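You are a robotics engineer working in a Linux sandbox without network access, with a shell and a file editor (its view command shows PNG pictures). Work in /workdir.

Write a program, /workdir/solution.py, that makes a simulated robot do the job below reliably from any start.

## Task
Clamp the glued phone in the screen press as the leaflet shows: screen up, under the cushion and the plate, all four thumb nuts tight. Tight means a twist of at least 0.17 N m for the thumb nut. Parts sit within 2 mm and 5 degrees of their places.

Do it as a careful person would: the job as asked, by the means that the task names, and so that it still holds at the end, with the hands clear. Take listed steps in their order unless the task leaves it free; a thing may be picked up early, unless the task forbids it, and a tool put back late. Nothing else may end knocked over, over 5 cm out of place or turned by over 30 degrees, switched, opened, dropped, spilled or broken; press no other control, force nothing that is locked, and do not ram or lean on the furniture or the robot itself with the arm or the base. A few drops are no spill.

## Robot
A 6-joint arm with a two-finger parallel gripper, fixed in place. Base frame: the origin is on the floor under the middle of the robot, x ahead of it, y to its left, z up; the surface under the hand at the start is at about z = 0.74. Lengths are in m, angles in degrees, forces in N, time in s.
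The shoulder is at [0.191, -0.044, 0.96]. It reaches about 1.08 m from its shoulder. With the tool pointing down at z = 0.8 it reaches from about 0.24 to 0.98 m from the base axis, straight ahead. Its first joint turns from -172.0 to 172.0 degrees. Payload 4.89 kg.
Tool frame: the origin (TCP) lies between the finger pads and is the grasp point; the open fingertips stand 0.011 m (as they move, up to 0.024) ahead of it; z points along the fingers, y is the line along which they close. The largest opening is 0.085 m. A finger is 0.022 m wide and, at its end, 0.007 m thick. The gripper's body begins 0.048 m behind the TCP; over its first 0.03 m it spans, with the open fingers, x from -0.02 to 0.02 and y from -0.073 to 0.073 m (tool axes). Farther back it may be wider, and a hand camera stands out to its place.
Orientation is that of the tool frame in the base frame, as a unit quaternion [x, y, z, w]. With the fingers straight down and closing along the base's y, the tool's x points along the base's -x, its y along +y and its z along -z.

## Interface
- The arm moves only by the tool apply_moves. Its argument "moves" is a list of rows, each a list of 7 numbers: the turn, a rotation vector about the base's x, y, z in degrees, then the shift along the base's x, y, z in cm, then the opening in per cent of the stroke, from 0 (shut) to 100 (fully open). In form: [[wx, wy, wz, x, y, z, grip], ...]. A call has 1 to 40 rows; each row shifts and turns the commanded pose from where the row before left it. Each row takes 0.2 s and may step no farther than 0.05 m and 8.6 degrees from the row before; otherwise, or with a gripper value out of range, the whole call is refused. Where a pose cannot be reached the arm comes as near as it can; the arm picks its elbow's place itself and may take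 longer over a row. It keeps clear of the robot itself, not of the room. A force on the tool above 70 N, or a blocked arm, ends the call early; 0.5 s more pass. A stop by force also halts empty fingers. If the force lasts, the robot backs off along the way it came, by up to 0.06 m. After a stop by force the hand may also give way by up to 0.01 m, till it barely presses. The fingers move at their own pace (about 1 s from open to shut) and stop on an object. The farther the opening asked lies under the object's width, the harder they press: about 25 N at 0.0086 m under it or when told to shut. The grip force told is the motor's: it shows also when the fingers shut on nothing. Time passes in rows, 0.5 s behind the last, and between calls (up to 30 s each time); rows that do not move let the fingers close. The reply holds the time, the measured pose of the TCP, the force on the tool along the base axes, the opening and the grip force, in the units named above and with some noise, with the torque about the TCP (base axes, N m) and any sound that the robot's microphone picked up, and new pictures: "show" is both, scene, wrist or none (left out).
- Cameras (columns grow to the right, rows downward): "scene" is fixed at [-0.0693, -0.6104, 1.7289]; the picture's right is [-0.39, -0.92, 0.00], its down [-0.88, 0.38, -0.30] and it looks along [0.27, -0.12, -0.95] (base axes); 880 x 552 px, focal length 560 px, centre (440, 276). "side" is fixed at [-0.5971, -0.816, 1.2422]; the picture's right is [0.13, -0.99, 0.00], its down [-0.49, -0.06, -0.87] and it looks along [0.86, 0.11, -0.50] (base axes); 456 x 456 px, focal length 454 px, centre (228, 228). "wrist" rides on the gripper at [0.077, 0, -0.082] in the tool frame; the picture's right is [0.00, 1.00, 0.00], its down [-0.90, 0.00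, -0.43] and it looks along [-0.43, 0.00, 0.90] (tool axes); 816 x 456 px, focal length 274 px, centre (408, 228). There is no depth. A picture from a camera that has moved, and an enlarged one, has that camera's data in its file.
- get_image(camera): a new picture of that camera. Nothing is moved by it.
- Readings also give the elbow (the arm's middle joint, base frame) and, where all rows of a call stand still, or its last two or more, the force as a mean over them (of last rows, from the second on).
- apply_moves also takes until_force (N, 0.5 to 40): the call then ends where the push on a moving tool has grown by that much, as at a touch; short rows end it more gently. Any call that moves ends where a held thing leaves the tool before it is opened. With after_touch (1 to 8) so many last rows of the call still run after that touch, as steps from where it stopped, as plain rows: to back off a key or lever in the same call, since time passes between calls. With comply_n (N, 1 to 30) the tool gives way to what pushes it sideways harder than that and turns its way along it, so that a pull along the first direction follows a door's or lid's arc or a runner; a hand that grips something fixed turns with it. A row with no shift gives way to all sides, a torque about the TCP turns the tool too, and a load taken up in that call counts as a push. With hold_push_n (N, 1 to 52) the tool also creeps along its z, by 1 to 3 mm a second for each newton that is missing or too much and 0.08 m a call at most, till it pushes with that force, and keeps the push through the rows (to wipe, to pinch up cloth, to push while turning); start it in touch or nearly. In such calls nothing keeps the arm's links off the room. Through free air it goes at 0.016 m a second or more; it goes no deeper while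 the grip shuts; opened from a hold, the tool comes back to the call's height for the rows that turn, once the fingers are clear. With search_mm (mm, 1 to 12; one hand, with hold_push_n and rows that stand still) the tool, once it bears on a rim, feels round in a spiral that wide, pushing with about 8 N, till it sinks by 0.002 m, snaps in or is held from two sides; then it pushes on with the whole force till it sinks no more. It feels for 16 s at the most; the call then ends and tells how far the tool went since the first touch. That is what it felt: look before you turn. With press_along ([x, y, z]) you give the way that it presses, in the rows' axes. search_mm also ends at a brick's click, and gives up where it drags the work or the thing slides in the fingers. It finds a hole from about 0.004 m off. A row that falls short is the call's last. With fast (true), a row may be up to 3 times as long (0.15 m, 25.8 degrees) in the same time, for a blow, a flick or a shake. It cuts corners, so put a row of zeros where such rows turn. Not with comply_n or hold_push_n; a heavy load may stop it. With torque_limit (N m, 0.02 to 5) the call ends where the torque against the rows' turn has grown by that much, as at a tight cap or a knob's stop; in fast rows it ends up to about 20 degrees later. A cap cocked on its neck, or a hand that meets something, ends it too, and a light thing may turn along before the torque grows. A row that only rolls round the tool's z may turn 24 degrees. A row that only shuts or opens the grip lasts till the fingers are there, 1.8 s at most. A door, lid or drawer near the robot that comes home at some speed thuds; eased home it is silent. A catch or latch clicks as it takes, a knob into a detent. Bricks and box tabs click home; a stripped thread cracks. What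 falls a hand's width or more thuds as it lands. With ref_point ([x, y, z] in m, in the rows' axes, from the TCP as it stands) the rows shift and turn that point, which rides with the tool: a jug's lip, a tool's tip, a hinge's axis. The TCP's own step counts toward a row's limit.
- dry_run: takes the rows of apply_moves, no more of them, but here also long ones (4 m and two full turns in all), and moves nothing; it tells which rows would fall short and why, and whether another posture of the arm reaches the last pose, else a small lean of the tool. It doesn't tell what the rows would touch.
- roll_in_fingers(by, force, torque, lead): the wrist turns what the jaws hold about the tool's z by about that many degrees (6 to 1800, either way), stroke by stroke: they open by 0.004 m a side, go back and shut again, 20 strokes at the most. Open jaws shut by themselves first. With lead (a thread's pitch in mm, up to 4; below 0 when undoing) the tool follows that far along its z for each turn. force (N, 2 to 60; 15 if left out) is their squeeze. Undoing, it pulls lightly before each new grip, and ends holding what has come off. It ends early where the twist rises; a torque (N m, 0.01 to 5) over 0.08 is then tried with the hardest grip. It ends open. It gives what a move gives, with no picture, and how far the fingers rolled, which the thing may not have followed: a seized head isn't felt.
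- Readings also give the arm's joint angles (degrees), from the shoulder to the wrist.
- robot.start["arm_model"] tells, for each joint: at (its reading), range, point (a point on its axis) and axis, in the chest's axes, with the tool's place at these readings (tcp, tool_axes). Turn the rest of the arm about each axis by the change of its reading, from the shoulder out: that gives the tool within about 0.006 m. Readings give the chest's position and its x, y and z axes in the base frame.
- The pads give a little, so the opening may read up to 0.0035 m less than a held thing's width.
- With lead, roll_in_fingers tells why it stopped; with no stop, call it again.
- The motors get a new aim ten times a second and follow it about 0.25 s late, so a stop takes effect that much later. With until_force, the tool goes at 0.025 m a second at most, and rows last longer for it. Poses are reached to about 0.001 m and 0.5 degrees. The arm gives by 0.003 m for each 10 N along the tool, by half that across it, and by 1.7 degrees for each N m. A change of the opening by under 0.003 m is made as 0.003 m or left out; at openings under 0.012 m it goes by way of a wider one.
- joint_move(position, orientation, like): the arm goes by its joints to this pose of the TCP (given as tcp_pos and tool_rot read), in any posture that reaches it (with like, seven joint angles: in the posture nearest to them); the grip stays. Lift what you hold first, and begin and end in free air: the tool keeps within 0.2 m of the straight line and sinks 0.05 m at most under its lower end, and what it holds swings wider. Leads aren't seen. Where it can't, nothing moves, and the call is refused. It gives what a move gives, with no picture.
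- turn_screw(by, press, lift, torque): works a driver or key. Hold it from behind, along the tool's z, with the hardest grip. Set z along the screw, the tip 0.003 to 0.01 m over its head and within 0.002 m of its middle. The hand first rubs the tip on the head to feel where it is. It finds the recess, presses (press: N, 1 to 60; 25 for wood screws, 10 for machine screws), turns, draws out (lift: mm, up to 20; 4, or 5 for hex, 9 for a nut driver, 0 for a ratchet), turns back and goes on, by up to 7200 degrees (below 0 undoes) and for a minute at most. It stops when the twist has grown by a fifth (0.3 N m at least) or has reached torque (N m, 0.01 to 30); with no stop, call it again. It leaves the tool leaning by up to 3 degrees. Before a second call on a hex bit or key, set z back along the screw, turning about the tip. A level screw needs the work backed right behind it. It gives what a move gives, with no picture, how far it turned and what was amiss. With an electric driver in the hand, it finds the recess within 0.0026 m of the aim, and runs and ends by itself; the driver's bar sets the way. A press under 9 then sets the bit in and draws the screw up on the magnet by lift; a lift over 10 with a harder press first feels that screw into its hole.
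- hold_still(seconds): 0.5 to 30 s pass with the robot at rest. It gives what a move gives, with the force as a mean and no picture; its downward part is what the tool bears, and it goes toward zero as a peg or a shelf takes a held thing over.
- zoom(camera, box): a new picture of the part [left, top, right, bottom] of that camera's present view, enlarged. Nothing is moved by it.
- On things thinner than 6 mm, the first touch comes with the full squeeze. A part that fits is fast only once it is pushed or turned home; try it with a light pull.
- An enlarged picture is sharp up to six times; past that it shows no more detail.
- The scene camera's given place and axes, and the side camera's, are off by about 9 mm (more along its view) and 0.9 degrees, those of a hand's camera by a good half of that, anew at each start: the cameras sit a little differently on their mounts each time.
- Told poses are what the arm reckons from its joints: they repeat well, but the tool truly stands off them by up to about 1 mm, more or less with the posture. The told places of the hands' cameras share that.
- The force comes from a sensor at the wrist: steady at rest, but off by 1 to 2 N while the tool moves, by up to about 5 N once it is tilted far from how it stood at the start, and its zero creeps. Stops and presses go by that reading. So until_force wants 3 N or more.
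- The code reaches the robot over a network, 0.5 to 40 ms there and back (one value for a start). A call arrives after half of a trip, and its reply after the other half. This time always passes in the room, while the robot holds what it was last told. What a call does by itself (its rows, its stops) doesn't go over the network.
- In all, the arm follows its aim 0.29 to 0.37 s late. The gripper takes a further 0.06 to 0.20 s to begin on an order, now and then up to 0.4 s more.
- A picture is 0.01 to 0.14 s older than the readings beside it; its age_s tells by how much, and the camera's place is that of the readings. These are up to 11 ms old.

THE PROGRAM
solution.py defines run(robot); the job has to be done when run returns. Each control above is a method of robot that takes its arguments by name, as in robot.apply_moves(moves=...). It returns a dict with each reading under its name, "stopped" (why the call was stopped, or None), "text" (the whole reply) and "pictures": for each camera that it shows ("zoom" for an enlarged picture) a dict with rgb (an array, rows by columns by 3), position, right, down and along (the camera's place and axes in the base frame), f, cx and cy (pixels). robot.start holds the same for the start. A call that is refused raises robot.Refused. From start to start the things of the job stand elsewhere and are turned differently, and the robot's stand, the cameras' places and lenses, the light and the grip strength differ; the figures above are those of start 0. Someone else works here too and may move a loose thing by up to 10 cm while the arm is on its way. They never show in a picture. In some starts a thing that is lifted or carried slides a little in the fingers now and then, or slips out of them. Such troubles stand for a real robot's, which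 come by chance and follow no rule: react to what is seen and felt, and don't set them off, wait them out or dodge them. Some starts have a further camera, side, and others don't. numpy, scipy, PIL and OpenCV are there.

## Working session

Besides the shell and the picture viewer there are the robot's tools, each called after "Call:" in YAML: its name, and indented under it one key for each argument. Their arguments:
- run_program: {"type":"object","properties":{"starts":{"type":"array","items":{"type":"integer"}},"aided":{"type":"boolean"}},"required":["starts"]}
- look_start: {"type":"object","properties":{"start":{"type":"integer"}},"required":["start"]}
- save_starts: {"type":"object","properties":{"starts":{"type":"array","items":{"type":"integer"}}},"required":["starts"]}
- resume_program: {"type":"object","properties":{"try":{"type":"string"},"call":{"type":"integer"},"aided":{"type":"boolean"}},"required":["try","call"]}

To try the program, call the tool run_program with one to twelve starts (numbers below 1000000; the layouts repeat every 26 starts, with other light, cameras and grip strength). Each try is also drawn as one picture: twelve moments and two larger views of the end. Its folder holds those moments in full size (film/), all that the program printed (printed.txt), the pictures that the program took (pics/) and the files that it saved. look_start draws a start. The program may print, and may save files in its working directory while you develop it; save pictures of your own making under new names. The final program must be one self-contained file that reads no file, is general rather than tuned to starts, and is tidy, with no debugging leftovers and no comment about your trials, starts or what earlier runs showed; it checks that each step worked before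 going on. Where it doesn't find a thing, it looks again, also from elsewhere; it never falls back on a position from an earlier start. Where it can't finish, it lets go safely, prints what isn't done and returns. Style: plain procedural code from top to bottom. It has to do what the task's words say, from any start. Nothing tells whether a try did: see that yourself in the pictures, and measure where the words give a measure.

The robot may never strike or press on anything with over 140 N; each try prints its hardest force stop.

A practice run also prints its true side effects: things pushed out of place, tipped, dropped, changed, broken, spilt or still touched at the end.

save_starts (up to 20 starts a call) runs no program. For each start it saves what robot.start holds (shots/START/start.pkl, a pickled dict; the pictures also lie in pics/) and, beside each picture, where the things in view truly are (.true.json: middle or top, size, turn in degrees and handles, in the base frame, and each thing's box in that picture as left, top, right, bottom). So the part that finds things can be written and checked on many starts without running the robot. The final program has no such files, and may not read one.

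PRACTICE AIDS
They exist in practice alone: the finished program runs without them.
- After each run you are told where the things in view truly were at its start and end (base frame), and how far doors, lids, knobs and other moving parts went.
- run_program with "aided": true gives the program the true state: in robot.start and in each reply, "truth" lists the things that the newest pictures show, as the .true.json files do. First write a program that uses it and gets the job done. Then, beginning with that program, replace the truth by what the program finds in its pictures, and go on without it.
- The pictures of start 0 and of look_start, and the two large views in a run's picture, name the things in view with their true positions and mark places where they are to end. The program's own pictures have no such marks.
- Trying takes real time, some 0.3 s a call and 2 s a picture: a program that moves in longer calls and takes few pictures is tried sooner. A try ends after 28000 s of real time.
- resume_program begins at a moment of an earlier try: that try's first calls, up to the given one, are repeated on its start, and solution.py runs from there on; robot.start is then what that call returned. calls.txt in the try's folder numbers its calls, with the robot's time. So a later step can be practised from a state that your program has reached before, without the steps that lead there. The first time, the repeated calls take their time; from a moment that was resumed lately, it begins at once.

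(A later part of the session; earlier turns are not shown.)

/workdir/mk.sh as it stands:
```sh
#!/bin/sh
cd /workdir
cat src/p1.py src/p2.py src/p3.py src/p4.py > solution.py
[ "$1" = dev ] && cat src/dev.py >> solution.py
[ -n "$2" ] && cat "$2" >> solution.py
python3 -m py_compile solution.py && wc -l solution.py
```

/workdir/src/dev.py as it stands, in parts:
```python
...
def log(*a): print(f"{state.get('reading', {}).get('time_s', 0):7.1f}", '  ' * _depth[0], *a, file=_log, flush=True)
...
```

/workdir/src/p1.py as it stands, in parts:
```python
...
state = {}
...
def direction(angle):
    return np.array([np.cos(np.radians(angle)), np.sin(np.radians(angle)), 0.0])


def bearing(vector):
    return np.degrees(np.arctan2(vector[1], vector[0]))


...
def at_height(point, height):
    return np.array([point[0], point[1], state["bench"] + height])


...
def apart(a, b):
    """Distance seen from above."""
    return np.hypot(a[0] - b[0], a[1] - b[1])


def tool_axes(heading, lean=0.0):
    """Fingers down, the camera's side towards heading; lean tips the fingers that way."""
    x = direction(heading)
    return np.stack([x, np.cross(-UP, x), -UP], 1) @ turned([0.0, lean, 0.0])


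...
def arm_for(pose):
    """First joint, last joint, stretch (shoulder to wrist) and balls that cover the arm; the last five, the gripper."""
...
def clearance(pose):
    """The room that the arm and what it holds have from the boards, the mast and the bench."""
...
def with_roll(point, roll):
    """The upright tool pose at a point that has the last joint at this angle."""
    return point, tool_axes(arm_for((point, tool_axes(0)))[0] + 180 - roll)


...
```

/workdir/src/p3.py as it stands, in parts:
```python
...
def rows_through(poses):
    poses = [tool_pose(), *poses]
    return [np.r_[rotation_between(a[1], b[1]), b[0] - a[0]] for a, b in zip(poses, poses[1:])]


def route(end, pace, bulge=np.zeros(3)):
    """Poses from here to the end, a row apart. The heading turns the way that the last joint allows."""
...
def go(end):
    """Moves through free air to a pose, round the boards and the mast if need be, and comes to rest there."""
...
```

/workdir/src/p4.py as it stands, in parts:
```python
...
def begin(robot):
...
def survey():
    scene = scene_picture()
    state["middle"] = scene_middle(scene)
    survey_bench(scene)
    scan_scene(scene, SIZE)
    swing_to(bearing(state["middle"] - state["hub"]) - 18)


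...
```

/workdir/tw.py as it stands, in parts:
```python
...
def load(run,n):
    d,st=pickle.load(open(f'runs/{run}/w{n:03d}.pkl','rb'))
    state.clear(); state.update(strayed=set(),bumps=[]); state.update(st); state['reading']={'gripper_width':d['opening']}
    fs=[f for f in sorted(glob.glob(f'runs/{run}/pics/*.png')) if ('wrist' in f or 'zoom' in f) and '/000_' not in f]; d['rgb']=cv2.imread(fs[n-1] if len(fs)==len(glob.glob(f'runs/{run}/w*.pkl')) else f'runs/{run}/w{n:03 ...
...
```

```bash
cd /workdir && grep -v -E "^ *[0-9.]* *(fit|sightings)" runs/025_start1/log.txt | grep -A4000 "DROP cushion" | grep -v -E " go \(|is_seated|<- False|ready_press|find c|<- \(" | cut -c1-190 | awk 'NR<=36 || /70 N|above|over/' | head -60; grep -n -i "stopped in" runs/025_start1/log.txt | grep -v "changed by" | cut -c1-220
```

```text
  181.1      DROP cushion [0.012 0.054 0.   ]
  183.9      !! place Mishap('forced drop of the cushion')
  183.9    !! put_in Mishap('forced drop of the cushion')
  183.9  make_safe
  185.2  look_at_press
  186.7  put_in cushion
  197.3      spot pic26 cushion (0.0657,-0.6563,0.7427 y-119.6 t0.0) -> (0.0805,-0.6466,0.7678 y68.4 t86.9)
  197.3    push_off cushion (0.0805,-0.6466,0.7678 y68.4 t86.9)
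  206.2      spot pic27 cushion (0.0805,-0.6466,0.7678 y68.4 t86.9) -> (0.0807,-0.6457,0.7658 y68.4 t86.9)
  206.2    drag_nearer cushion (0.0807,-0.6457,0.7658 y68.4 t86.9)
  206.2      best_slide cushion (0.0807,-0.6457,0.7427 y68.4 t0.0) <lambda> -> [0.0016, 0.095, 0.0]
  220.3      send 26 {'until_force': 4.0} (0.0599,-0.6389,0.8041 y-150.0 t9.9) F [-1.7, -1.2, 1.0] w 0.0 stopped in row 3: the force on the tool changed by as much as was aske
  226.2      send 26 {'hold_push_n': 6, 'press_along': [0, 0, -1]} (0.0630,-0.5433,0.7703 y-150.0 t10.2) F [-1.1, -0.6, 0.7] w 0.0 
  230.1      spot pic29 cushion (0.0823,-0.5507,0.7658 y68.4 t86.9) -> (0.0709,-0.6369,0.7579 y72.1 t49.5)
  230.1    push_off cushion (0.0709,-0.6369,0.7579 y72.1 t49.5)
  236.9      spot pic30 cushion (0.0709,-0.6369,0.7579 y72.1 t49.5) -> (0.0692,-0.6393,0.7660 y72.2 t53.6)
  236.9    drag_nearer cushion (0.0692,-0.6393,0.7660 y72.2 t53.6)
  236.9      best_slide cushion (0.0692,-0.6393,0.7427 y72.2 t0.0) <lambda> -> [-0.2119, -0.1015, 0.0]
  251.7      send 24 {'until_force': 4.0} (0.0596,-0.6382,0.8035 y-170.1 t9.7) F [-2.2, -1.0, 0.7] w 0.0 stopped in row 9: the force on the tool changed by as much as was aske
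  265.3      send 61 {'hold_push_n': 6, 'press_along': [0, 0, -1]} (-0.1516,-0.7382,0.7678 y-170.1 t9.6) F [3.2, 2.8, 6.7] w 0.0 
  271.0      spot pic32 cushion (-0.1427,-0.7408,0.7660 y72.2 t53.6) -> None
  271.0      swing_to -52.21
  271.0        withdraw
  300.5      spot pic33 cushion (0.0716,-0.6376,0.7427 y75.0 t0.0) -> (0.0693,-0.6394,0.7656 y72.3 t53.1)
  300.5    push_off cushion (0.0693,-0.6394,0.7656 y72.3 t53.1)
  305.4      spot pic34 cushion (0.0693,-0.6394,0.7656 y72.3 t53.1) -> (0.0693,-0.6393,0.7655 y72.3 t53.1)
  305.4    drag_nearer cushion (0.0693,-0.6393,0.7655 y72.3 t53.1)
  305.4      best_slide cushion (0.0693,-0.6393,0.7427 y72.3 t0.0) <lambda> -> [-0.2119, -0.1015, 0.0]
  319.1      send 25 {'until_force': 4.0} (0.0596,-0.6379,0.8032 y-170.0 t10.2) F [-1.1, 0.0, 1.1] w 0.0 stopped in row 8: the force on the tool changed by as much as was aske
  332.8      send 61 {'hold_push_n': 6, 'press_along': [0, 0, -1]} (-0.1514,-0.7383,0.7680 y-169.9 t9.7) F [2.5, 1.4, 7.2] w 0.0 
  338.4      spot pic36 cushion (-0.1427,-0.7408,0.7655 y72.3 t53.1) -> None
  338.4      swing_to -52.21
  338.4        withdraw
  368.1      spot pic37 cushion (0.0716,-0.6376,0.7427 y75.0 t0.0) -> (0.0690,-0.6393,0.7654 y72.3 t52.8)
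  368.1    push_off cushion (0.0690,-0.6393,0.7654 y72.3 t52.8)
  373.0      spot pic38 cushion (0.0690,-0.6393,0.7654 y72.3 t52.8) -> (0.0691,-0.6393,0.7656 y72.3 t52.8)
2790: 1321.0      send 31 {'hold_push_n': 6, 'press_along': [0, 0, -1]} (0.0716,-0.4677,0.7761 y-140.1 t9.9) F [0.1, 0.6, 3.5] w 0.0 stopped in row 27: the force on the tool passed its limit at 70 N (the
2803: 1340.6      send 26 {'hold_push_n': 6, 'press_along': [0, 0, -1]} (0.0669,-0.4549,0.7756 y-140.0 t9.6) F [-0.1, 0.4, 0.8] w 0.0 stopped in row 22: the force on the tool passed its limit at 70 N (the
```

```bash
cd /workdir && grep -v -E "^ *[0-9.]* *(fit|sightings)" runs/025_start21/log.txt | grep -A4000 "DROP phone" | grep -v -E " go \(|is_seated|<- False|ready_press|find p|<- \(" | cut -c1-190 | head -40
```

```text
  108.4      DROP phone [-0.017 -0.071  0.   ]
  110.9      !! place Mishap('forced drop of the phone')
  110.9    !! put_in Mishap('forced drop of the phone')
  110.9  make_safe
  112.0  look_at_press
  113.5  put_in phone
  123.0      spot pic15 phone (0.6382,-0.6842,0.7399 y-140.1 t0.0) -> (0.6430,-0.6860,0.7487 y43.5 t13.5)
  123.0    push_off phone (0.6430,-0.6860,0.7487 y43.5 t13.5)
  125.8      spot pic16 phone (0.6430,-0.6860,0.7487 y43.5 t13.5) -> (0.6431,-0.6863,0.7486 y43.5 t14.0)
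  125.8    drag_nearer phone (0.6431,-0.6863,0.7486 y43.5 t14.0)
  125.8      best_slide phone (0.6431,-0.6863,0.7399 y43.5 t0.0) <lambda> -> [-0.0921, -0.0689, 0.0]
  139.4      send 24 {'until_force': 4.0} (0.6462,-0.6900,0.7847 y-40.3 t10.1) F [1.2, -1.0, 0.9] w 0.0 stopped in row 15: the force on the tool changed by as much as was ask
  146.3      send 31 {'hold_push_n': 6, 'press_along': [0, 0, -1]} (0.5550,-0.7595,0.7653 y-40.3 t10.1) F [3.7, 2.1, 6.9] w 0.0 
  151.2      spot pic18 phone (0.5510,-0.7552,0.7486 y43.5 t14.0) -> None
  166.8      spot pic19 phone (0.6667,-0.6639,0.7399 y40.0 t0.0) -> (0.6426,-0.6874,0.7491 y42.8 t14.8)
  166.8    push_off phone (0.6426,-0.6874,0.7491 y42.8 t14.8)
  169.1      spot pic20 phone (0.6426,-0.6874,0.7491 y42.8 t14.8) -> (0.6426,-0.6873,0.7485 y42.9 t14.0)
  169.1    drag_nearer phone (0.6426,-0.6873,0.7485 y42.9 t14.0)
  169.1      best_slide phone (0.6426,-0.6873,0.7399 y42.9 t0.0) <lambda> -> [-0.0922, -0.0687, 0.0]
  181.7      send 24 {'until_force': 4.0} (0.6458,-0.6913,0.7843 y-40.3 t10.1) F [1.1, -0.5, 1.0] w 0.0 stopped in row 15: the force on the tool changed by as much as was ask
  188.6      send 31 {'hold_push_n': 6, 'press_along': [0, 0, -1]} (0.5548,-0.7604,0.7652 y-40.3 t9.9) F [3.4, 2.9, 6.6] w 0.0 
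  193.4      spot pic22 phone (0.5503,-0.7560,0.7485 y42.9 t14.0) -> None
  210.6      spot pic23 phone (0.6667,-0.6669,0.7399 y40.0 t0.0) -> (0.6419,-0.6885,0.7489 y42.4 t14.7)
  210.6    push_off phone (0.6419,-0.6885,0.7489 y42.4 t14.7)
  213.1      spot pic24 phone (0.6419,-0.6885,0.7489 y42.4 t14.7) -> (0.6419,-0.6883,0.7482 y42.3 t14.4)
  213.1    drag_nearer phone (0.6419,-0.6883,0.7482 y42.3 t14.4)
  213.1      best_slide phone (0.6419,-0.6883,0.7399 y42.3 t0.0) <lambda> -> [-0.0924, -0.0684, 0.0]
  227.0      send 23 {'until_force': 4.0} (0.6461,-0.6923,0.7840 y-39.9 t10.1) F [0.8, -0.9, 0.5] w 0.0 stopped in row 15: the force on the tool changed by as much as was ask
  233.9      send 31 {'hold_push_n': 6, 'press_along': [0, 0, -1]} (0.5547,-0.7614,0.7652 y-40.0 t10.1) F [3.2, 2.5, 6.2] w 0.0 
  238.7      spot pic26 phone (0.5495,-0.7567,0.7482 y42.3 t14.4) -> None
  257.4      spot pic27 phone (0.6667,-0.6669,0.7399 y40.0 t0.0) -> (0.6420,-0.6911,0.7488 y40.2 t13.8)
  257.4    push_off phone (0.6420,-0.6911,0.7488 y40.2 t13.8)
  260.3      spot pic28 phone (0.6420,-0.6911,0.7488 y40.2 t13.8) -> (0.6420,-0.6910,0.7483 y40.2 t11.6)
  260.3    drag_nearer phone (0.6420,-0.6910,0.7483 y40.2 t11.6)
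  260.3      best_slide phone (0.6420,-0.6910,0.7399 y40.2 t0.0) <lambda> -> [-0.0927, -0.0681, 0.0]
  275.1      send 24 {'until_force': 4.0} (0.6451,-0.6943,0.7842 y-39.8 t10.2) F [0.9, -0.9, 0.7] w 0.0 stopped in row 15: the force on the tool changed by as much as was ask
  282.0      send 31 {'hold_push_n': 6, 'press_along': [0, 0, -1]} (0.5527,-0.7610,0.7655 y-39.8 t10.2) F [2.3, 2.6, 5.1] w 0.0 
  283.3    !! put_in Mishap("the phone can't be gripped")
  283.3  make_safe
  284.6  put_in phone
```

```bash
cd /workdir && python3 - <<'E'
import re,glob
for d in sorted(glob.glob('runs/02[235]_start*')):
    L=open(d+'/log.txt').read().split('\n'); out=[];seen=set()
    for i,l in enumerate(L):
        m=re.search(r'spot pic(\d+) (phone|cushion|plate) .* -> \((-?[\d.]+),(-?[\d.]+),([\d.]+) y(\S+) t([\d.]+)\)',l)
        if m and (float(m[7])>1 or float(m[5])>0.747):
            key=f"({m[3]},{m[4]},{m[5]} y{m[6]} t{m[7]})"; sh='?'
            for k in range(i-1,max(0,i-900),-1):
                if ' fit w' in L[k] and key in L[k]: sh=re.search(r'share (\S+)',L[k])[1]; break
            k2=(m[2],round(float(m[3])*50),round(float(m[4])*50),round(float(m[7])/5))
            if k2 in seen: continue
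            seen.add(k2); out.append(f"{m[2][:2]}({float(m[3]):.2f},{float(m[4]):.2f}) t{float(m[7]):.0f}:{sh}")
    print(d[5:],' '.join(out[:12]))
E
```

```text
022_start10 ph(0.82,0.07) t13:0.96 cu(0.82,-0.11) t14:1.00 cu(0.77,-0.10) t8:0.98 cu(0.83,0.02) t13:1.00 pl(0.80,-0.05) t22:0.67 pl(0.81,0.10) t9:0.82
022_start13 ph(0.56,-0.55) t12:0.85 cu(0.62,-0.40) t10:1.00 cu(0.53,-0.53) t12:1.00 pl(0.59,-0.51) t7:0.82 pl(0.62,-0.45) t14:0.96
022_start14 ph(0.46,0.31) t12:0.94 cu(0.44,0.50) t4:0.93 cu(0.49,0.32) t10:1.00 pl(0.47,0.43) t15:0.67 pl(0.48,0.32) t35:0.89
022_start16 ph(0.48,-0.58) t0:0.90 cu(0.45,-0.60) t35:1.00 pl(0.44,-0.56) t14:0.98
022_start17 ph(0.51,-0.43) t12:0.94 cu(0.54,-0.47) t66:1.00 cu(0.53,-0.47) t16:1.00 cu(0.62,-0.46) t13:1.00 pl(0.68,-0.45) t29:0.70 pl(0.68,-0.43) t29:1.00
022_start2 ph(0.62,-0.48) t3:0.75 ph(0.63,-0.49) t3:0.86 pl(0.61,-0.50) t31:0.81 pl(0.62,-0.44) t14:0.97
022_start22 ph(0.60,-0.50) t10:0.81 cu(0.61,-0.51) t12:1.00 cu(0.63,-0.40) t28:0.99 pl(0.62,-0.49) t40:0.61 pl(0.64,-0.52) t28:0.86
022_start25 ph(0.54,0.40) t18:0.96 cu(0.56,0.37) t34:0.99 cu(0.68,0.38) t25:0.99 pl(0.73,0.38) t9:0.90 pl(0.68,0.41) t35:0.78
022_start3 ph(0.50,-0.46) t13:0.92 cu(0.48,-0.46) t33:0.94 cu(0.42,-0.61) t10:1.00 pl(0.52,-0.46) t30:0.95
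022_start4 ph(0.73,-0.00) t15:0.95 cu(0.67,0.10) t32:1.00 cu(0.72,0.01) t35:1.00 cu(0.71,0.03) t38:0.99 cu(0.70,0.04) t7:1.00 pl(0.74,-0.01) t17:0.55 pl(0.73,0.01) t39:0.77
022_start7 ph(0.62,-0.46) t9:0.84 cu(0.62,-0.49) t43:0.96 cu(0.61,-0.47) t5:1.00 cu(0.62,-0.51) t37:0.96 pl(0.59,-0.41) t27:0.67 pl(0.59,-0.38) t29:0.62
022_start9 ph(0.81,0.13) t21:0.88 ph(0.79,0.11) t23:0.80 cu(0.71,0.01) t14:1.00 cu(0.84,0.10) t16:1.00 pl(0.69,-0.01) t17:0.93 pl(0.85,0.13) t7:0.94
023_start1 ph(0.04,-0.65) t11:0.92 ph(0.56,-0.36) t74:0.61
023_start12 ph(0.67,-0.25) t9:0.66 ph(0.47,-0.28) t13:0.99 cu(0.49,-0.26) t36:0.87 cu(0.45,-0.28) t12:1.00 pl(0.62,-0.21) t35:0.59 pl(0.64,-0.27) t8:0.95
023_start15 
023_start17 cu(0.67,-0.45) t19:0.97 cu(0.67,-0.46) t14:1.00 pl(0.56,-0.46) t16:0.98 pl(0.70,-0.47) t7:0.99
023_start18 ph(0.42,0.52) t15:1.00 cu(0.56,0.51) t55:1.00 cu(0.56,0.51) t44:1.00 cu(0.56,0.51) t44:1.00 cu(0.56,0.51) t15:1.00 cu(0.43,0.54) t69:0.99 cu(0.43,0.54) t17:0.99 pl(0.59,0.47) t30:0.82 pl(0.52,0.50) t14:0.97
023_start19 ph(0.72,0.50) t14:0.91 cu(0.60,0.50) t31:1.00 cu(0.68,0.50) t14:0.98 pl(0.54,0.49) t9:0.90 pl(0.57,0.47) t35:0.62
023_start21 ph(0.64,-0.69) t13:0.86 ph(0.59,-0.75) t7:0.94 ph(0.59,-0.75) t6:1.00 ph(0.58,-0.75) t8:0.97 ph(0.57,-0.74) t29:0.59 cu(0.53,-0.62) t17:1.00 cu(0.59,-0.71) t25:0.98 cu(0.60,-0.71) t14:1.00 cu(0.59,-0.72) t12:1.00 cu(0.59,-0.73) t11:0.99 cu(0.58,-0.73) t10:1.00 cu(0.56,-0.74) t9:0.99
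023_start23 ph(0.62,-0.48) t16:0.87 cu(0.62,-0.46) t37:0.90
023_start24 ph(0.19,-0.82) t12:0.75 ph(0.19,-0.82) t13:0.81 ph(0.20,-0.82) t2:0.74
023_start3 ph(0.51,-0.47) t15:0.94 cu(0.47,-0.45) t24:0.99 cu(0.42,-0.58) t21:0.96 pl(0.39,-0.58) t30:0.91 pl(0.42,-0.62) t8:1.00
023_start4 ph(0.64,0.11) t19:0.97 cu(0.63,0.12) t15:1.00 cu(0.64,0.13) t15:1.00 pl(0.74,-0.03) t8:0.92 pl(0.66,0.09) t15:0.95
023_start8 ph(0.40,-0.71) t21:0.86 ph(0.41,-0.71) t17:0.69 cu(0.33,-0.75) t6:1.00 cu(0.41,-0.70) t16:0.99 cu(0.40,-0.70) t18:0.99 pl(0.36,-0.71) t4:0.76 pl(0.30,-0.79) t37:0.86
025_start0 ph(0.15,-0.79) t15:0.93 ph(0.49,-0.44) t2:0.76 ph(0.49,-0.48) t0:0.56 ph(0.55,-0.37) t34:0.70 ph(0.47,-0.47) t4:0.67 ph(0.47,-0.47) t4:0.57 ph(0.49,-0.46) t6:0.57
025_start1 ph(0.19,-0.73) t11:0.96 cu(0.08,-0.65) t87:0.96 cu(0.07,-0.64) t50:1.00 cu(0.07,-0.64) t54:1.00 cu(0.07,-0.64) t52:1.00 cu(0.07,-0.64) t43:1.00 cu(0.06,-0.64) t30:0.93 cu(0.06,-0.63) t16:0.98 cu(0.06,-0.63) t16:0.99 cu(0.08,-0.68) t14:1.00 pl(0.15,-0.69) t14:0.96 pl(0.17,-0.74) t31:0.61
025_start10 ph(0.80,-0.08) t15:0.85 cu(0.82,-0.16) t16:0.96 cu(0.83,-0.11) t16:0.98 cu(0.83,-0.10) t13:0.99 cu(0.81,-0.12) t20:0.91 pl(0.83,0.06) t44:0.75 pl(0.82,-0.08) t39:0.75
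025_start16 ph(0.48,-0.59) t11:0.94 cu(0.46,-0.60) t32:1.00 cu(0.48,-0.59) t15:1.00 pl(0.50,-0.57) t30:0.89 pl(0.43,-0.59) t7:0.97
025_start18 ph(0.57,0.47) t7:0.83 cu(0.51,0.48) t17:0.97 pl(0.40,0.51) t32:0.79 pl(0.55,0.46) t38:0.97
025_start20 cu(0.59,-0.61) t15:1.00 cu(0.58,-0.56) t19:1.00 pl(0.58,-0.49) t15:0.90 pl(0.59,-0.42) t8:0.85
025_start21 ph(0.64,-0.69) t14:0.88 ph(0.64,-0.69) t14:0.93 ph(0.64,-0.69) t12:0.86 ph(0.64,-0.71) t9:1.00 ph(0.64,-0.74) t7:0.95 ph(0.63,-0.76) t6:0.98 ph(0.63,-0.80) t75:0.75 ph(0.61,-0.77) t16:1.00 ph(0.61,-0.77) t16:1.00 ph(0.60,-0.77) t15:1.00 cu(0.55,-0.56) t15:1.00 pl(0.64,-0.64) t17:0.96
025_start23 ph(0.52,-0.38) t6:0.74 cu(0.54,-0.36) t14:1.00 pl(0.56,-0.36) t30:0.72 pl(0.56,-0.39) t14:0.94
025_start24 cu(0.17,-0.84) t16:1.00 pl(0.19,-0.81) t57:0.57 pl(0.19,-0.81) t42:0.83 pl(0.20,-0.82) t62:0.79 pl(0.20,-0.83) t31:0.99 pl(0.20,-0.82) t2:0.58 pl(0.21,-0.83) t33:0.62 pl(0.21,-0.83) t30:0.68
025_start4 cu(0.63,0.13) t12:1.00 pl(0.66,0.09) t15:0.66 pl(0.73,0.00) t36:0.89
025_start7 ph(0.64,-0.53) t6:0.85 cu(0.59,-0.42) t32:1.00 cu(0.60,-0.48) t12:1.00 pl(0.61,-0.50) t16:0.94 pl(0.62,-0.52) t40:0.82 pl(0.62,-0.53) t37:0.68
025_start8 ph(0.28,-0.78) t12:0.82 cu(0.25,-0.78) t19:0.99 cu(0.26,-0.77) t15:1.00 cu(0.30,-0.77) t36:0.91 cu(0.28,-0.78) t18:1.00 pl(0.38,-0.73) t14:0.74 pl(0.21,-0.82) t4:0.75 pl(0.30,-0.75) t17:0.92
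```

```bash
cd /workdir && grep -v -E "^ *[0-9.]* *(fit|sightings)" runs/025_start1/log.txt | awk '$1>1290 && $1<1375' | cut -c1-330 | head -40
```

```text
 1291.1      go (0.0861,-0.4309,0.8477 y-116.1 t0.0) miss [-0.2 -0.5 -0.2] 0.26 2.3s j7 -169 cl 0.022
 1291.1      spot pic107 cushion (0.0861,-0.4309,0.7427 y63.9 t0.0) -> None
 1303.2      go (0.0596,-0.5536,0.8477 y-115.0 t0.0) miss [ 0.6  0.3 -0. ] 0.49 12.1s j7 -168 cl 0.017
 1303.2      spot pic108 cushion (0.0596,-0.5536,0.7427 y65.0 t0.0) -> (0.0579,-0.5553,0.7427 y62.8 t0.0)
 1303.2    <- (0.0579,-0.5553,0.7427 y62.8 t0.0)
 1303.2    drag_nearer cushion (0.0579,-0.5553,0.7427 y62.8 t0.0)
 1303.2      best_slide cushion (0.0579,-0.5553,0.7427 y62.8 t0.0) <lambda> -> [0.019, 0.1134, 0.0]
 1307.7      go (0.0558,-0.5570,0.8477 y-140.0 t10.0) miss [-0.2  0.4  0.2] 0.42 4.5s j7 -142 cl 0.025
 1311.3      go (0.0556,-0.5571,0.7887 y-140.0 t10.0) miss [ 0.2 -0.  -0.4] 0.47 1.6s j7 -142 cl 0.012
 1315.1      send 24 {'until_force': 4.0} (0.0555,-0.5570,0.7764 y-140.1 t10.0) F [-0.9, 0.8, 0.6] w 0.0 stopped in row 16: the force on the tool changed by as much as was ask
 1321.0      send 31 {'hold_push_n': 6, 'press_along': [0, 0, -1]} (0.0716,-0.4677,0.7761 y-140.1 t9.9) F [0.1, 0.6, 3.5] w 0.0 stopped in row 27: the force on the tool passed its limit at 70 N (the
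 1322.2    find cushion
 1324.4      go (0.0769,-0.4419,0.8477 y-117.2 t0.0) miss [ 0.1 -1.   0.5] 0.5 2.2s j7 -168 cl 0.019
 1324.4      spot pic110 cushion (0.0769,-0.4419,0.7427 y62.8 t0.0) -> (0.0626,-0.5221,0.7427 y62.7 t0.0)
 1324.4    <- (0.0626,-0.5221,0.7427 y62.7 t0.0)
 1324.4    drag_nearer cushion (0.0626,-0.5221,0.7427 y62.7 t0.0)
 1324.4      best_slide cushion (0.0626,-0.5221,0.7427 y62.7 t0.0) <lambda> -> [0.007, 0.0947, 0.0]
 1328.5      go (0.0605,-0.5238,0.8477 y-140.0 t10.0) miss [-0.2 -0.2 -0.1] 0.36 4.1s j7 -142 cl 0.034
 1332.1      go (0.0614,-0.5237,0.7887 y-140.0 t10.0) miss [ 0.5  0.2 -0.2] 0.32 1.6s j7 -142 cl 0.014
 1335.8      send 24 {'until_force': 4.0} (0.0616,-0.5237,0.7763 y-140.0 t9.7) F [-1.1, 0.2, 1.2] w 0.0 stopped in row 16: the force on the tool changed by as much as was ask
 1340.6      send 26 {'hold_push_n': 6, 'press_along': [0, 0, -1]} (0.0669,-0.4549,0.7756 y-140.0 t9.6) F [-0.1, 0.4, 0.8] w 0.0 stopped in row 22: the force on the tool passed its limit at 70 N (the
 1341.9    find cushion
 1344.0      go (0.0696,-0.4273,0.8477 y-117.3 t0.0) miss [ 0.5 -1.2  1. ] 0.39 2.1s j7 -170 cl 0.015
 1344.0      spot pic112 cushion (0.0696,-0.4273,0.7427 y62.7 t0.0) -> (0.0642,-0.4954,0.7427 y62.5 t0.0)
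 1344.0    <- (0.0642,-0.4954,0.7427 y62.5 t0.0)
 1344.0    drag_nearer cushion (0.0642,-0.4954,0.7427 y62.5 t0.0)
 1344.0      best_slide cushion (0.0642,-0.4954,0.7427 y62.5 t0.0) <lambda> -> [0.0185, 0.0727, 0.0]
 1347.3      go (0.0621,-0.4971,0.8477 y-140.0 t10.0) miss [ 0.1  0.7 -0.6] 0.32 3.3s j7 -143 cl 0.030
 1351.0      go (0.0630,-0.4969,0.7887 y-140.0 t10.0) miss [ 0.  -0.1  0.4] 0.34 1.5s j7 -142 cl 0.018
 1355.0      send 25 {'until_force': 4.0} (0.0630,-0.4972,0.7761 y-140.2 t10.2) F [-0.8, 0.4, 0.2] w 0.0 stopped in row 17: the force on the tool changed by as much as was ask
 1359.9      send 21 {'hold_push_n': 6, 'press_along': [0, 0, -1]} (0.0826,-0.4244,0.7758 y-140.2 t9.9) F [2.3, 7.3, 16.3] w 0.0 
 1361.2    !! put_in Mishap("the cushion can't be gripped")
 1361.2  make_safe
 1362.2  put_in cushion
 1362.2    is_seated cushion
 1364.6      go (0.1097,-0.6900,0.8477 y-115.2 t0.0) miss [-0.4 -0.3 -0. ] 0.29 2.4s j7 -162 cl 0.043
 1370.6      go (0.1098,-0.6905,0.8477 y64.8 t0.0) miss [-0.4  0.4 -0. ] 0.25 6.0s j7 18 cl 0.043
 1370.6    <- False
 1370.6    ready_press
 1370.6    find cushion
```

```bash
cd /workdir && grep -n "stopped in row 27: the force" runs/025_start1/log.txt | cut -c1-100; python3 - <<'E'
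import cv2,numpy as np
a=[cv2.imread(f'runs/025_start1/w{n}.jpg') for n in ('108','110','112','114')]
a=[cv2.resize(x,(816,456)) for x in a]
cv2.imwrite('v/a.jpg',np.vstack([np.hstack(a[:2]),np.hstack(a[2:])]))
E
grep -n "70 N" runs/025_start1/calls.txt | cut -c1-500
```

```text
2790: 1321.0      send 31 {'hold_push_n': 6, 'press_along': [0, 0, -1]} (0.0716,-0.4677,0.7761 y-140
```

View /workdir/v/a.jpg

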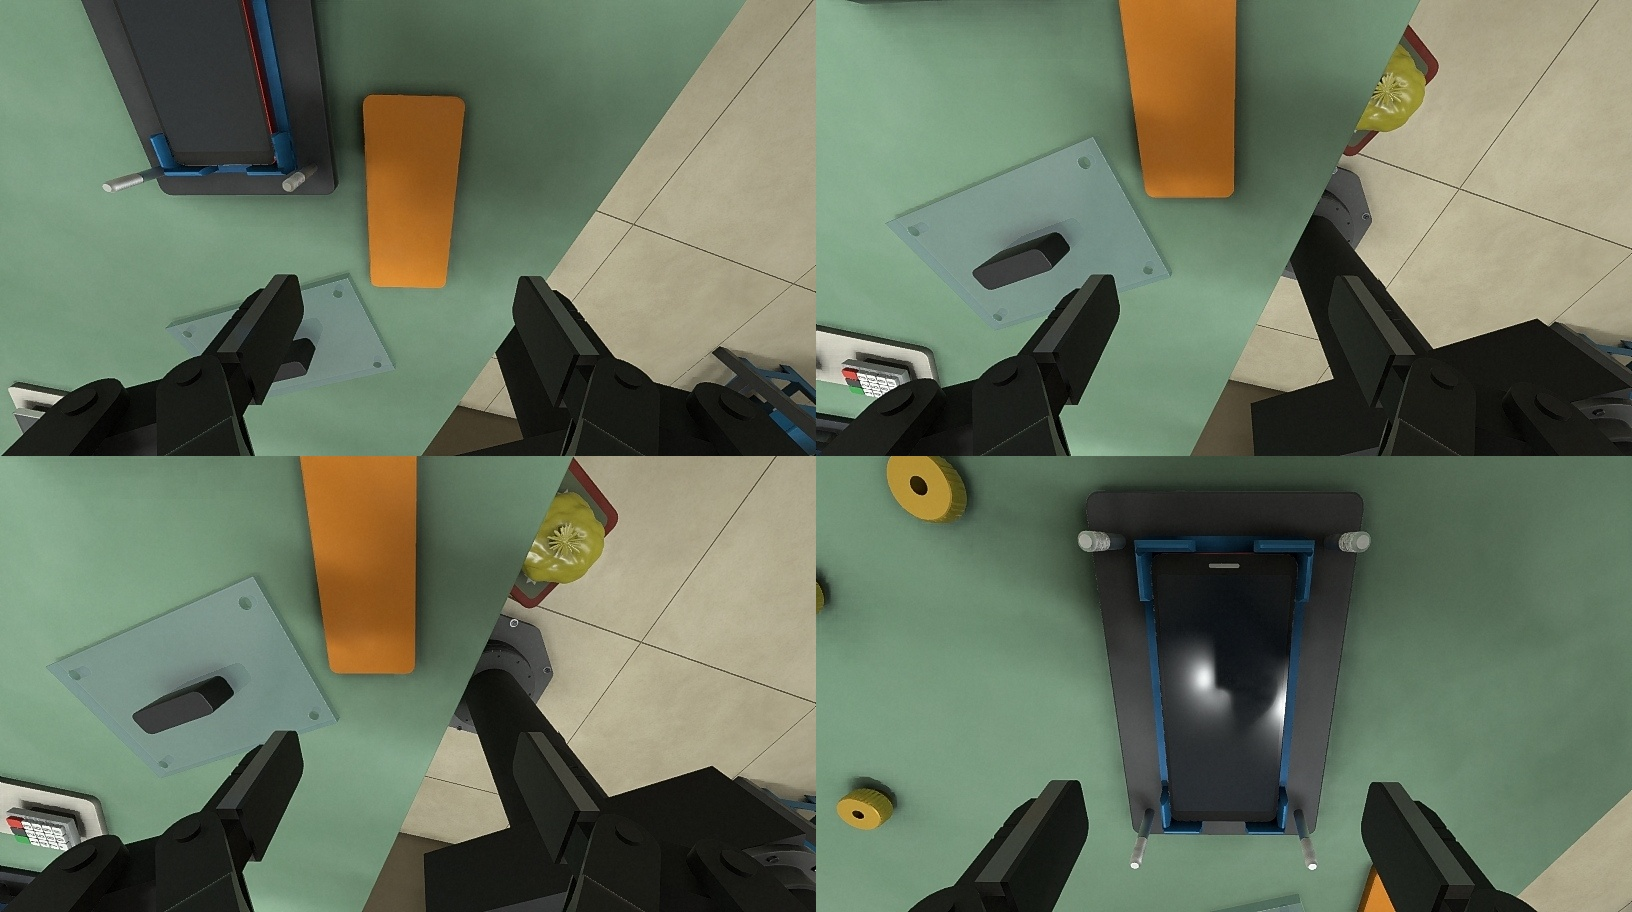

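```bash
cd /workdir && cat > e50.py <<'E'

def run(robot):
    begin(robot); survey(); state["boards"] = []
    home = with_roll(at_height((0.25, -0.6), 0.2), 0); go(home)
    out = []
    for h, lean, head in ((0.035, 0, 0), (0.105, 0, 0), (0.035, 10, -140)):
        for y in np.arange(-0.35, -0.86, -0.05):
            line = ''
            for x in np.arange(-0.25, 0.16, 0.04):
                end = with_roll(at_height((x, y), h), 0) if not lean else (at_height((x, y), h), tool_axes(head, lean))
                # along an arc about the hub
                r = apart(end[0], state["hub"]); mid = (at_height(state["hub"] + r * direction(-75), 0.15), end[1])
                b = bearing(end[0] - state["hub"])
                poses = route(mid, 0.2) + [(at_height(state["hub"] + r * direction(a), h), end[1]) for a in np.linspace(-75, b, 8)]
                rows = rows_through(poses)
                t = robot.dry_run(moves=[[*map(float, q[:3]), *map(float, 100 * q[3:]), 100] for q in rows[:40]])["text"]
                out.append((h, lean, x, y, clearance(end), arm_for(end)[:3], t))
    pickle.dump(out, open('map.pkl', 'wb')); print(out[0][-1][:600]); print(out[60][-1][:600]); print(out[9][-1][:600])
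E
./mk.sh dev e50.py
```

```text
1679 solution.py
```

Call:
run_program:
  starts: [1,0,50]

```text
start 1: the program ran to its end; ended at 39 s after 374 calls; force stops 0; side effects: none; picture: runs/026_start1/film.png
truly, at the start (base frame, m): press base middle [0.111, -0.688, 0.767], turned 65.0 degrees; glued phone middle [-0.06, -0.835, 0.745], turned -102.0 degrees; press cushion middle [0.095, -0.94, 0.744], turned -154.0 degrees; press plate middle [0.221, -0.475, 0.756], turned 173.0 degrees; thumb nut middle [0.181, -0.821, 0.747], turned 16.0 degrees; thumb nut middle [0.341, -0.713, 0.747], turned -130.0 degrees; thumb nut middle [0.27, -0.819, 0.747], turned 62.0 degrees; thumb nut middle [0.312, -0.852, 0.747], turned 48.0 degrees
truly, at the end (base frame, m): press base middle [0.111, -0.688, 0.767], turned 65.0 degrees; glued phone middle [-0.06, -0.835, 0.745], turned -102.0 degrees; press cushion middle [0.095, -0.94, 0.744], turned -154.0 degrees; press plate middle [0.221, -0.475, 0.756], turned 173.0 degrees; thumb nut middle [0.181, -0.821, 0.747], turned 16.0 degrees; thumb nut middle [0.341, -0.713, 0.747], turned -130.0 degrees; thumb nut middle [0.27, -0.819, 0.747], turned 62.0 degrees; thumb nut middle [0.312, -0.852, 0.747], turned 48.0 degrees; new keypad middle [0.451, -0.437, 0.757], turned -135.0 degrees; small parts mat middle [0.481, -0.466, 0.746], turned -135.0 degrees; new screen middle [0.511, -0.496, 0.756], turned -135.0 degrees
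would fall short: row 13, 14, 15, 16, 17 (row 13: the arm would meet the robot's body; short by 0.055 m and 0.0 degrees; no clear posture reaches the last pose from here)
every row is in reach
every row is in reach

start 0: the program ran to its end; ended at 24 s after 367 calls; force stops 0; side effects: none; picture: runs/026_start0/film.png
truly, at the start (base frame, m): press base middle [0.237, -0.769, 0.767], turned 128.0 degrees; glued phone middle [-0.11, -0.728, 0.745], turned -29.0 degrees; press cushion middle [0.06, -0.854, 0.744], turned 14.0 degrees; press plate middle [0.345, -0.649, 0.756], turned 150.0 degrees; thumb nut middle [0.514, -0.644, 0.747], turned -112.0 degrees; thumb nut middle [0.378, -0.523, 0.747], turned -102.0 degrees; thumb nut middle [0.195, -0.878, 0.747], turned 98.0 degrees; thumb nut middle [0.07, -0.646, 0.747], turned 103.0 degrees
truly, at the end (base frame, m): press base middle [0.237, -0.769, 0.767], turned 128.0 degrees; glued phone middle [-0.11, -0.728, 0.745], turned -29.0 degrees; press cushion middle [0.06, -0.854, 0.744], turned 14.0 degrees; press plate middle [0.345, -0.649, 0.756], turned 150.0 degrees; thumb nut middle [0.514, -0.644, 0.747], turned -112.0 degrees; thumb nut middle [0.378, -0.523, 0.747], turned -102.0 degrees; thumb nut middle [0.195, -0.878, 0.747], turned 98.0 degrees; thumb nut middle [0.07, -0.646, 0.747], turned 103.0 degrees; new keypad middle [0.451, -0.437, 0.757], turned -135.0 degrees; small parts mat middle [0.481, -0.467, 0.746], turned -135.0 degrees; new screen middle [0.511, -0.496, 0.756], turned -135.0 degrees; leaflet middle [0.349, -1.002, 0.873], turned -135.0 degrees
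would fall short: row 12, 13, 14, 15, 16 (row 12: the arm would meet the robot's body; short by 0.055 m and 0.0 degrees; no clear posture reaches the last pose from here)
every row is in reach
every row is in reach

start 50: the program ran to its end; ended at 32 s after 374 calls; force stops 0; side effects: none; picture: runs/026_start50/film.png
truly, at the start (base frame, m): press base middle [0.138, -0.774, 0.767], turned -135.0 degrees; glued phone middle [-0.044, -0.744, 0.745], turned -120.0 degrees; press cushion middle [0.021, -0.878, 0.744], turned -38.0 degrees; press plate middle [0.253, -0.543, 0.756], turned -71.0 degrees; thumb nut middle [0.23, -0.851, 0.747], turned 0.0 degrees; thumb nut middle [0.484, -0.648, 0.747], turned 57.0 degrees; thumb nut middle [0.364, -0.672, 0.747], turned 73.0 degrees; thumb nut middle [0.081, -0.685, 0.747], turned 125.0 degrees
truly, at the end (base frame, m): press base middle [0.138, -0.774, 0.767], turned -135.0 degrees; glued phone middle [-0.044, -0.744, 0.745], turned -120.0 degrees; press cushion middle [0.021, -0.878, 0.744], turned -38.0 degrees; press plate middle [0.253, -0.543, 0.756], turned -71.0 degrees; thumb nut middle [0.23, -0.851, 0.747], turned 0.0 degrees; thumb nut middle [0.484, -0.648, 0.747], turned 57.0 degrees; thumb nut middle [0.364, -0.672, 0.747], turned 73.0 degrees; thumb nut middle [0.081, -0.685, 0.747], turned 125.0 degrees; new keypad middle [0.451, -0.437, 0.757], turned -135.0 degrees; small parts mat middle [0.481, -0.466, 0.746], turned -135.0 degrees; new screen middle [0.511, -0.496, 0.756], turned -135.0 degrees; leaflet middle [0.371, -1.011, 0.873], turned -125.0 degrees
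would fall short: row 12, 13, 14, 15, 16 (row 12: the arm would meet the robot's body; short by 0.055 m and 0.0 degrees; no clear posture reaches the last pose from here)
every row is in reach
every row is in reach
```

```bash
cd /workdir && cat > t33.py <<'E'
import pickle,numpy as np,re
for s in (1,0,50):
    out=pickle.load(open(f'runs/026_start{s}/map.pkl','rb'))
    n=len(np.arange(-0.25, 0.16, 0.04))
    print('start',s, ' '*3, ' '.join(f'{x:6.2f}' for x in np.arange(-0.25, 0.16, 0.04)))
    for i in range(0,len(out),n):
        row=out[i:i+n]
        if s!=1 and row[0][1]: continue
        def c(t):
            if 'every row' in t: return ' '
            return '#' if 'no clear posture' in t else '+'
        print(f"h{row[0][0]} l{row[0][1]} y{row[0][3]:.2f}",' '.join(f"{1000*r[4]:5.0f}{c(r[6])}" for r in row))
E
python3 t33.py
```

```text
start 1      -0.25  -0.21  -0.17  -0.13  -0.09  -0.05  -0.01   0.03   0.07   0.11   0.15
h0.035 l0 y-0.35     9#     1#   -11#   -25#   -39#   -60#   -57#   -36#   -12#    15     44 
h0.035 l0 y-0.40   -16#   -16#   -30#   -43#   -59#   -50#   -30#   -10#     9     30     50 
h0.035 l0 y-0.45   -40#   -42#   -47#   -50#   -45#   -36#   -19#    -1#    18     28     39 
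h0.035 l0 y-0.50   -57#   -68#   -67#   -57#   -44#   -31#   -18#    -5#     7     21     34 
h0.035 l0 y-0.55   -52#   -66#   -73#   -64#   -51#   -36#   -22#    -7      7     22     38 
h0.035 l0 y-0.60   -30#   -40#   -44#   -42#   -35#   -24    -11      2     17     32     47 
h0.035 l0 y-0.65    -5#   -12#   -15#   -14#   -10     -2      8     20     33     47     62 
h0.035 l0 y-0.70    22     17     14     14     17     23     32     42     54     67     75 
h0.035 l0 y-0.75    50     45     43     43     45     50     57     66     75     75     75 
h0.035 l0 y-0.80    75     74     72     72     74     75     75     75     75     75     75 
h0.035 l0 y-0.85    75     75     75     75     75     75     75     75     75     75     75 
h0.105 l0 y-0.35    14#     1#   -11#   -21#   -42#   -55#   -57#   -36#   -12#    15     44 
h0.105 l0 y-0.40    -6#   -16#   -30#   -40#   -56#   -51#   -30#   -10#     9#    30     51 
h0.105 l0 y-0.45   -21#   -27#   -47#   -53#   -46#   -36#   -20#    -2     17     36     52 
h0.105 l0 y-0.50   -36#   -49#   -51#   -37#   -34#   -24#    -9#     7     24     42     52 
h0.105 l0 y-0.55   -67#   -60#   -48#   -40#   -30#   -17#    -2#    10     20     29     39 
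h0.105 l0 y-0.60   -65#   -75#   -66#   -53#   -39#   -26#   -13     -1     12     24     37 
h0.105 l0 y-0.65   -34#   -42#   -44#   -39#   -31#   -20     -8      4     18     31     45 
h0.105 l0 y-0.70    -2#    -9#   -11#   -11     -6      1     11     22     34     48     62 
h0.105 l0 y-0.75    31     25     22     22     24     30     37     47     58     70     83 
h0.105 l0 y-0.80    65     59     56     55     57     61     67     75     85     96    108 
h0.105 l0 y-0.85   104     96     92     90     91     94     99    106    115    125    137 
h0.035 l10 y-0.35    11#     4#   -10#   -34#   -57#   -62#   -44#   -22#     2     28     58 
h0.035 l10 y-0.40   -14#   -17#   -31#   -48#   -57#   -44#   -23#    -2#    23     44     55 
h0.035 l10 y-0.45   -39#   -41#   -47#   -53#   -47#   -30#   -11#     9     22     34     47 
h0.035 l10 y-0.50   -59#   -67#   -64#   -53#   -40#   -27#   -13#     1     16     30     46 
h0.035 l10 y-0.55   -59#   -73#   -72#   -59#   -44#   -29#   -14      2     17     33     50 
h0.035 l10 y-0.60   -39#   -46#   -47#   -41#   -31#   -18     -4     11     26     42     58 
h0.035 l10 y-0.65   -14#   -19#   -20#   -16#    -9      1     13     26     41     56     72 
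h0.035 l10 y-0.70    12      8      7     10     16     24     34     46     59     73     87 
h0.035 l10 y-0.75    38     35     35     37     41     48     57     68     79     87     87 
h0.035 l10 y-0.80    65     63     62     64     68     74     82     87     87     87     87 
h0.035 l10 y-0.85    87     87     87     87     87     87     87     87     87     87     87 
start 0      -0.25  -0.21  -0.17  -0.13  -0.09  -0.05  -0.01   0.03   0.07   0.11   0.15
h0.035 l0 y-0.35     9#     1#   -11#   -25#   -40#   -60#   -57#   -36#   -12#    15     44 
h0.035 l0 y-0.40   -16#   -16#   -30#   -43#   -59#   -50#   -30#   -10#     9     30     50 
h0.035 l0 y-0.45   -40#   -42#   -47#   -51#   -45#   -36#   -19#    -1#    18     28     39 
h0.035 l0 y-0.50   -57#   -68#   -67#   -57#   -44#   -31#   -18#    -5#     7     21     34 
h0.035 l0 y-0.55   -52#   -66#   -73#   -64#   -50#   -36#   -22#    -7      7     22     38 
h0.035 l0 y-0.60   -30#   -40#   -44#   -42#   -34#   -24    -11      2     17     32     48 
h0.035 l0 y-0.65    -4#   -12#   -15#   -14#   -10     -2      8     20     33     47     62 
h0.035 l0 y-0.70    23     17     14     14     17     23     32     42     54     67     75 
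h0.035 l0 y-0.75    50     45     43     43     45     50     57     66     75     75     75 
h0.035 l0 y-0.80    75     74     72     72     74     75     75     75     75     75     75 
h0.035 l0 y-0.85    75     75     75     75     75     75     75     75     75     75     75 
h0.105 l0 y-0.35    13#     1#   -11#   -21#   -42#   -55#   -57#   -36#   -12#    15     44 
h0.105 l0 y-0.40    -6#   -17#   -30#   -40#   -56#   -51#   -30#   -10#    10#    30     51 
h0.105 l0 y-0.45   -21#   -27#   -47#   -53#   -46#   -36#   -20#    -2     17     36     52 
h0.105 l0 y-0.50   -36#   -49#   -51#   -37#   -34#   -24#    -9#     7     24     42     52 
h0.105 l0 y-0.55   -67#   -61#   -48#   -40#   -30#   -17#    -2#    10     20     29     39 
h0.105 l0 y-0.60   -65#   -74#   -66#   -53#   -39#   -26#   -13     -1     12     24     37 
h0.105 l0 y-0.65   -34#   -42#   -43#   -39#   -31#   -20     -8      5     18     31     46 
h0.105 l0 y-0.70    -2#    -8#   -11#   -10     -6      1     11     22     34     48     62 
h0.105 l0 y-0.75    31     25     22     22     24     30     37     47     58     70     83 
h0.105 l0 y-0.80    65     59     56     55     57     61     67     75     85     96    108 
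h0.105 l0 y-0.85   104     96     92     90     91     94     99    106    115    125    137 
start 50      -0.25  -0.21  -0.17  -0.13  -0.09  -0.05  -0.01   0.03   0.07   0.11   0.15
h0.035 l0 y-0.35     9#     1#   -11#   -25#   -40#   -60#   -57#   -36#   -12#    15     44 
h0.035 l0 y-0.40   -16#   -16#   -30#   -43#   -59#   -50#   -30#   -10#     9     30     50 
h0.035 l0 y-0.45   -40#   -42#   -47#   -50#   -45#   -36#   -19#    -1#    18     28     39 
h0.035 l0 y-0.50   -57#   -68#   -67#   -57#   -44#   -31#   -18#    -5      7     21     34 
h0.035 l0 y-0.55   -52#   -66#   -73#   -64#   -50#   -36#   -22#    -7      7     22     38 
h0.035 l0 y-0.60   -30#   -40#   -44#   -42#   -35#   -24    -11      2     17     32     48 
h0.035 l0 y-0.65    -5#   -12#   -15#   -14#   -10     -2      8     20     33     47     62 
h0.035 l0 y-0.70    22     17     14     14     17     23     32     42     54     67     75 
h0.035 l0 y-0.75    50     45     43     43     45     50     57     66     75     75     75 
h0.035 l0 y-0.80    75     74     72     72     74     75     75     75     75     75     75 
h0.035 l0 y-0.85    75     75     75     75     75     75     75     75     75     75     75 
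h0.105 l0 y-0.35    14#     1#   -11#   -21#   -42#   -55#   -57#   -36#   -12#    15     44 
h0.105 l0 y-0.40    -6#   -17#   -30#   -40#   -56#   -51#   -30#   -10#    10#    30     51 
h0.105 l0 y-0.45   -21#   -27#   -47#   -53#   -46#   -36#   -20#    -2     17     36     52 
h0.105 l0 y-0.50   -36#   -49#   -51#   -37#   -34#   -24#    -9#     7     24     42     52 
h0.105 l0 y-0.55   -67#   -60#   -48#   -40#   -30#   -17#    -2#    11     20     29     39 
h0.105 l0 y-0.60   -65#   -74#   -66#   -53#   -39#   -26#   -13     -1     12     24     37 
h0.105 l0 y-0.65   -34#   -42#   -44+   -39#   -31#   -20     -8      5     18     31     46 
h0.105 l0 y-0.70    -2#    -9#   -11#   -10     -6      1     11     22     34     48     62 
h0.105 l0 y-0.75    31     25     22     22     24     30     37     47     58     70     83 
h0.105 l0 y-0.80    65     59     56     55     57     61     67     75     85     96    108 
h0.105 l0 y-0.85   104     96     92     90     91     94     99    106    115    125    137 
```

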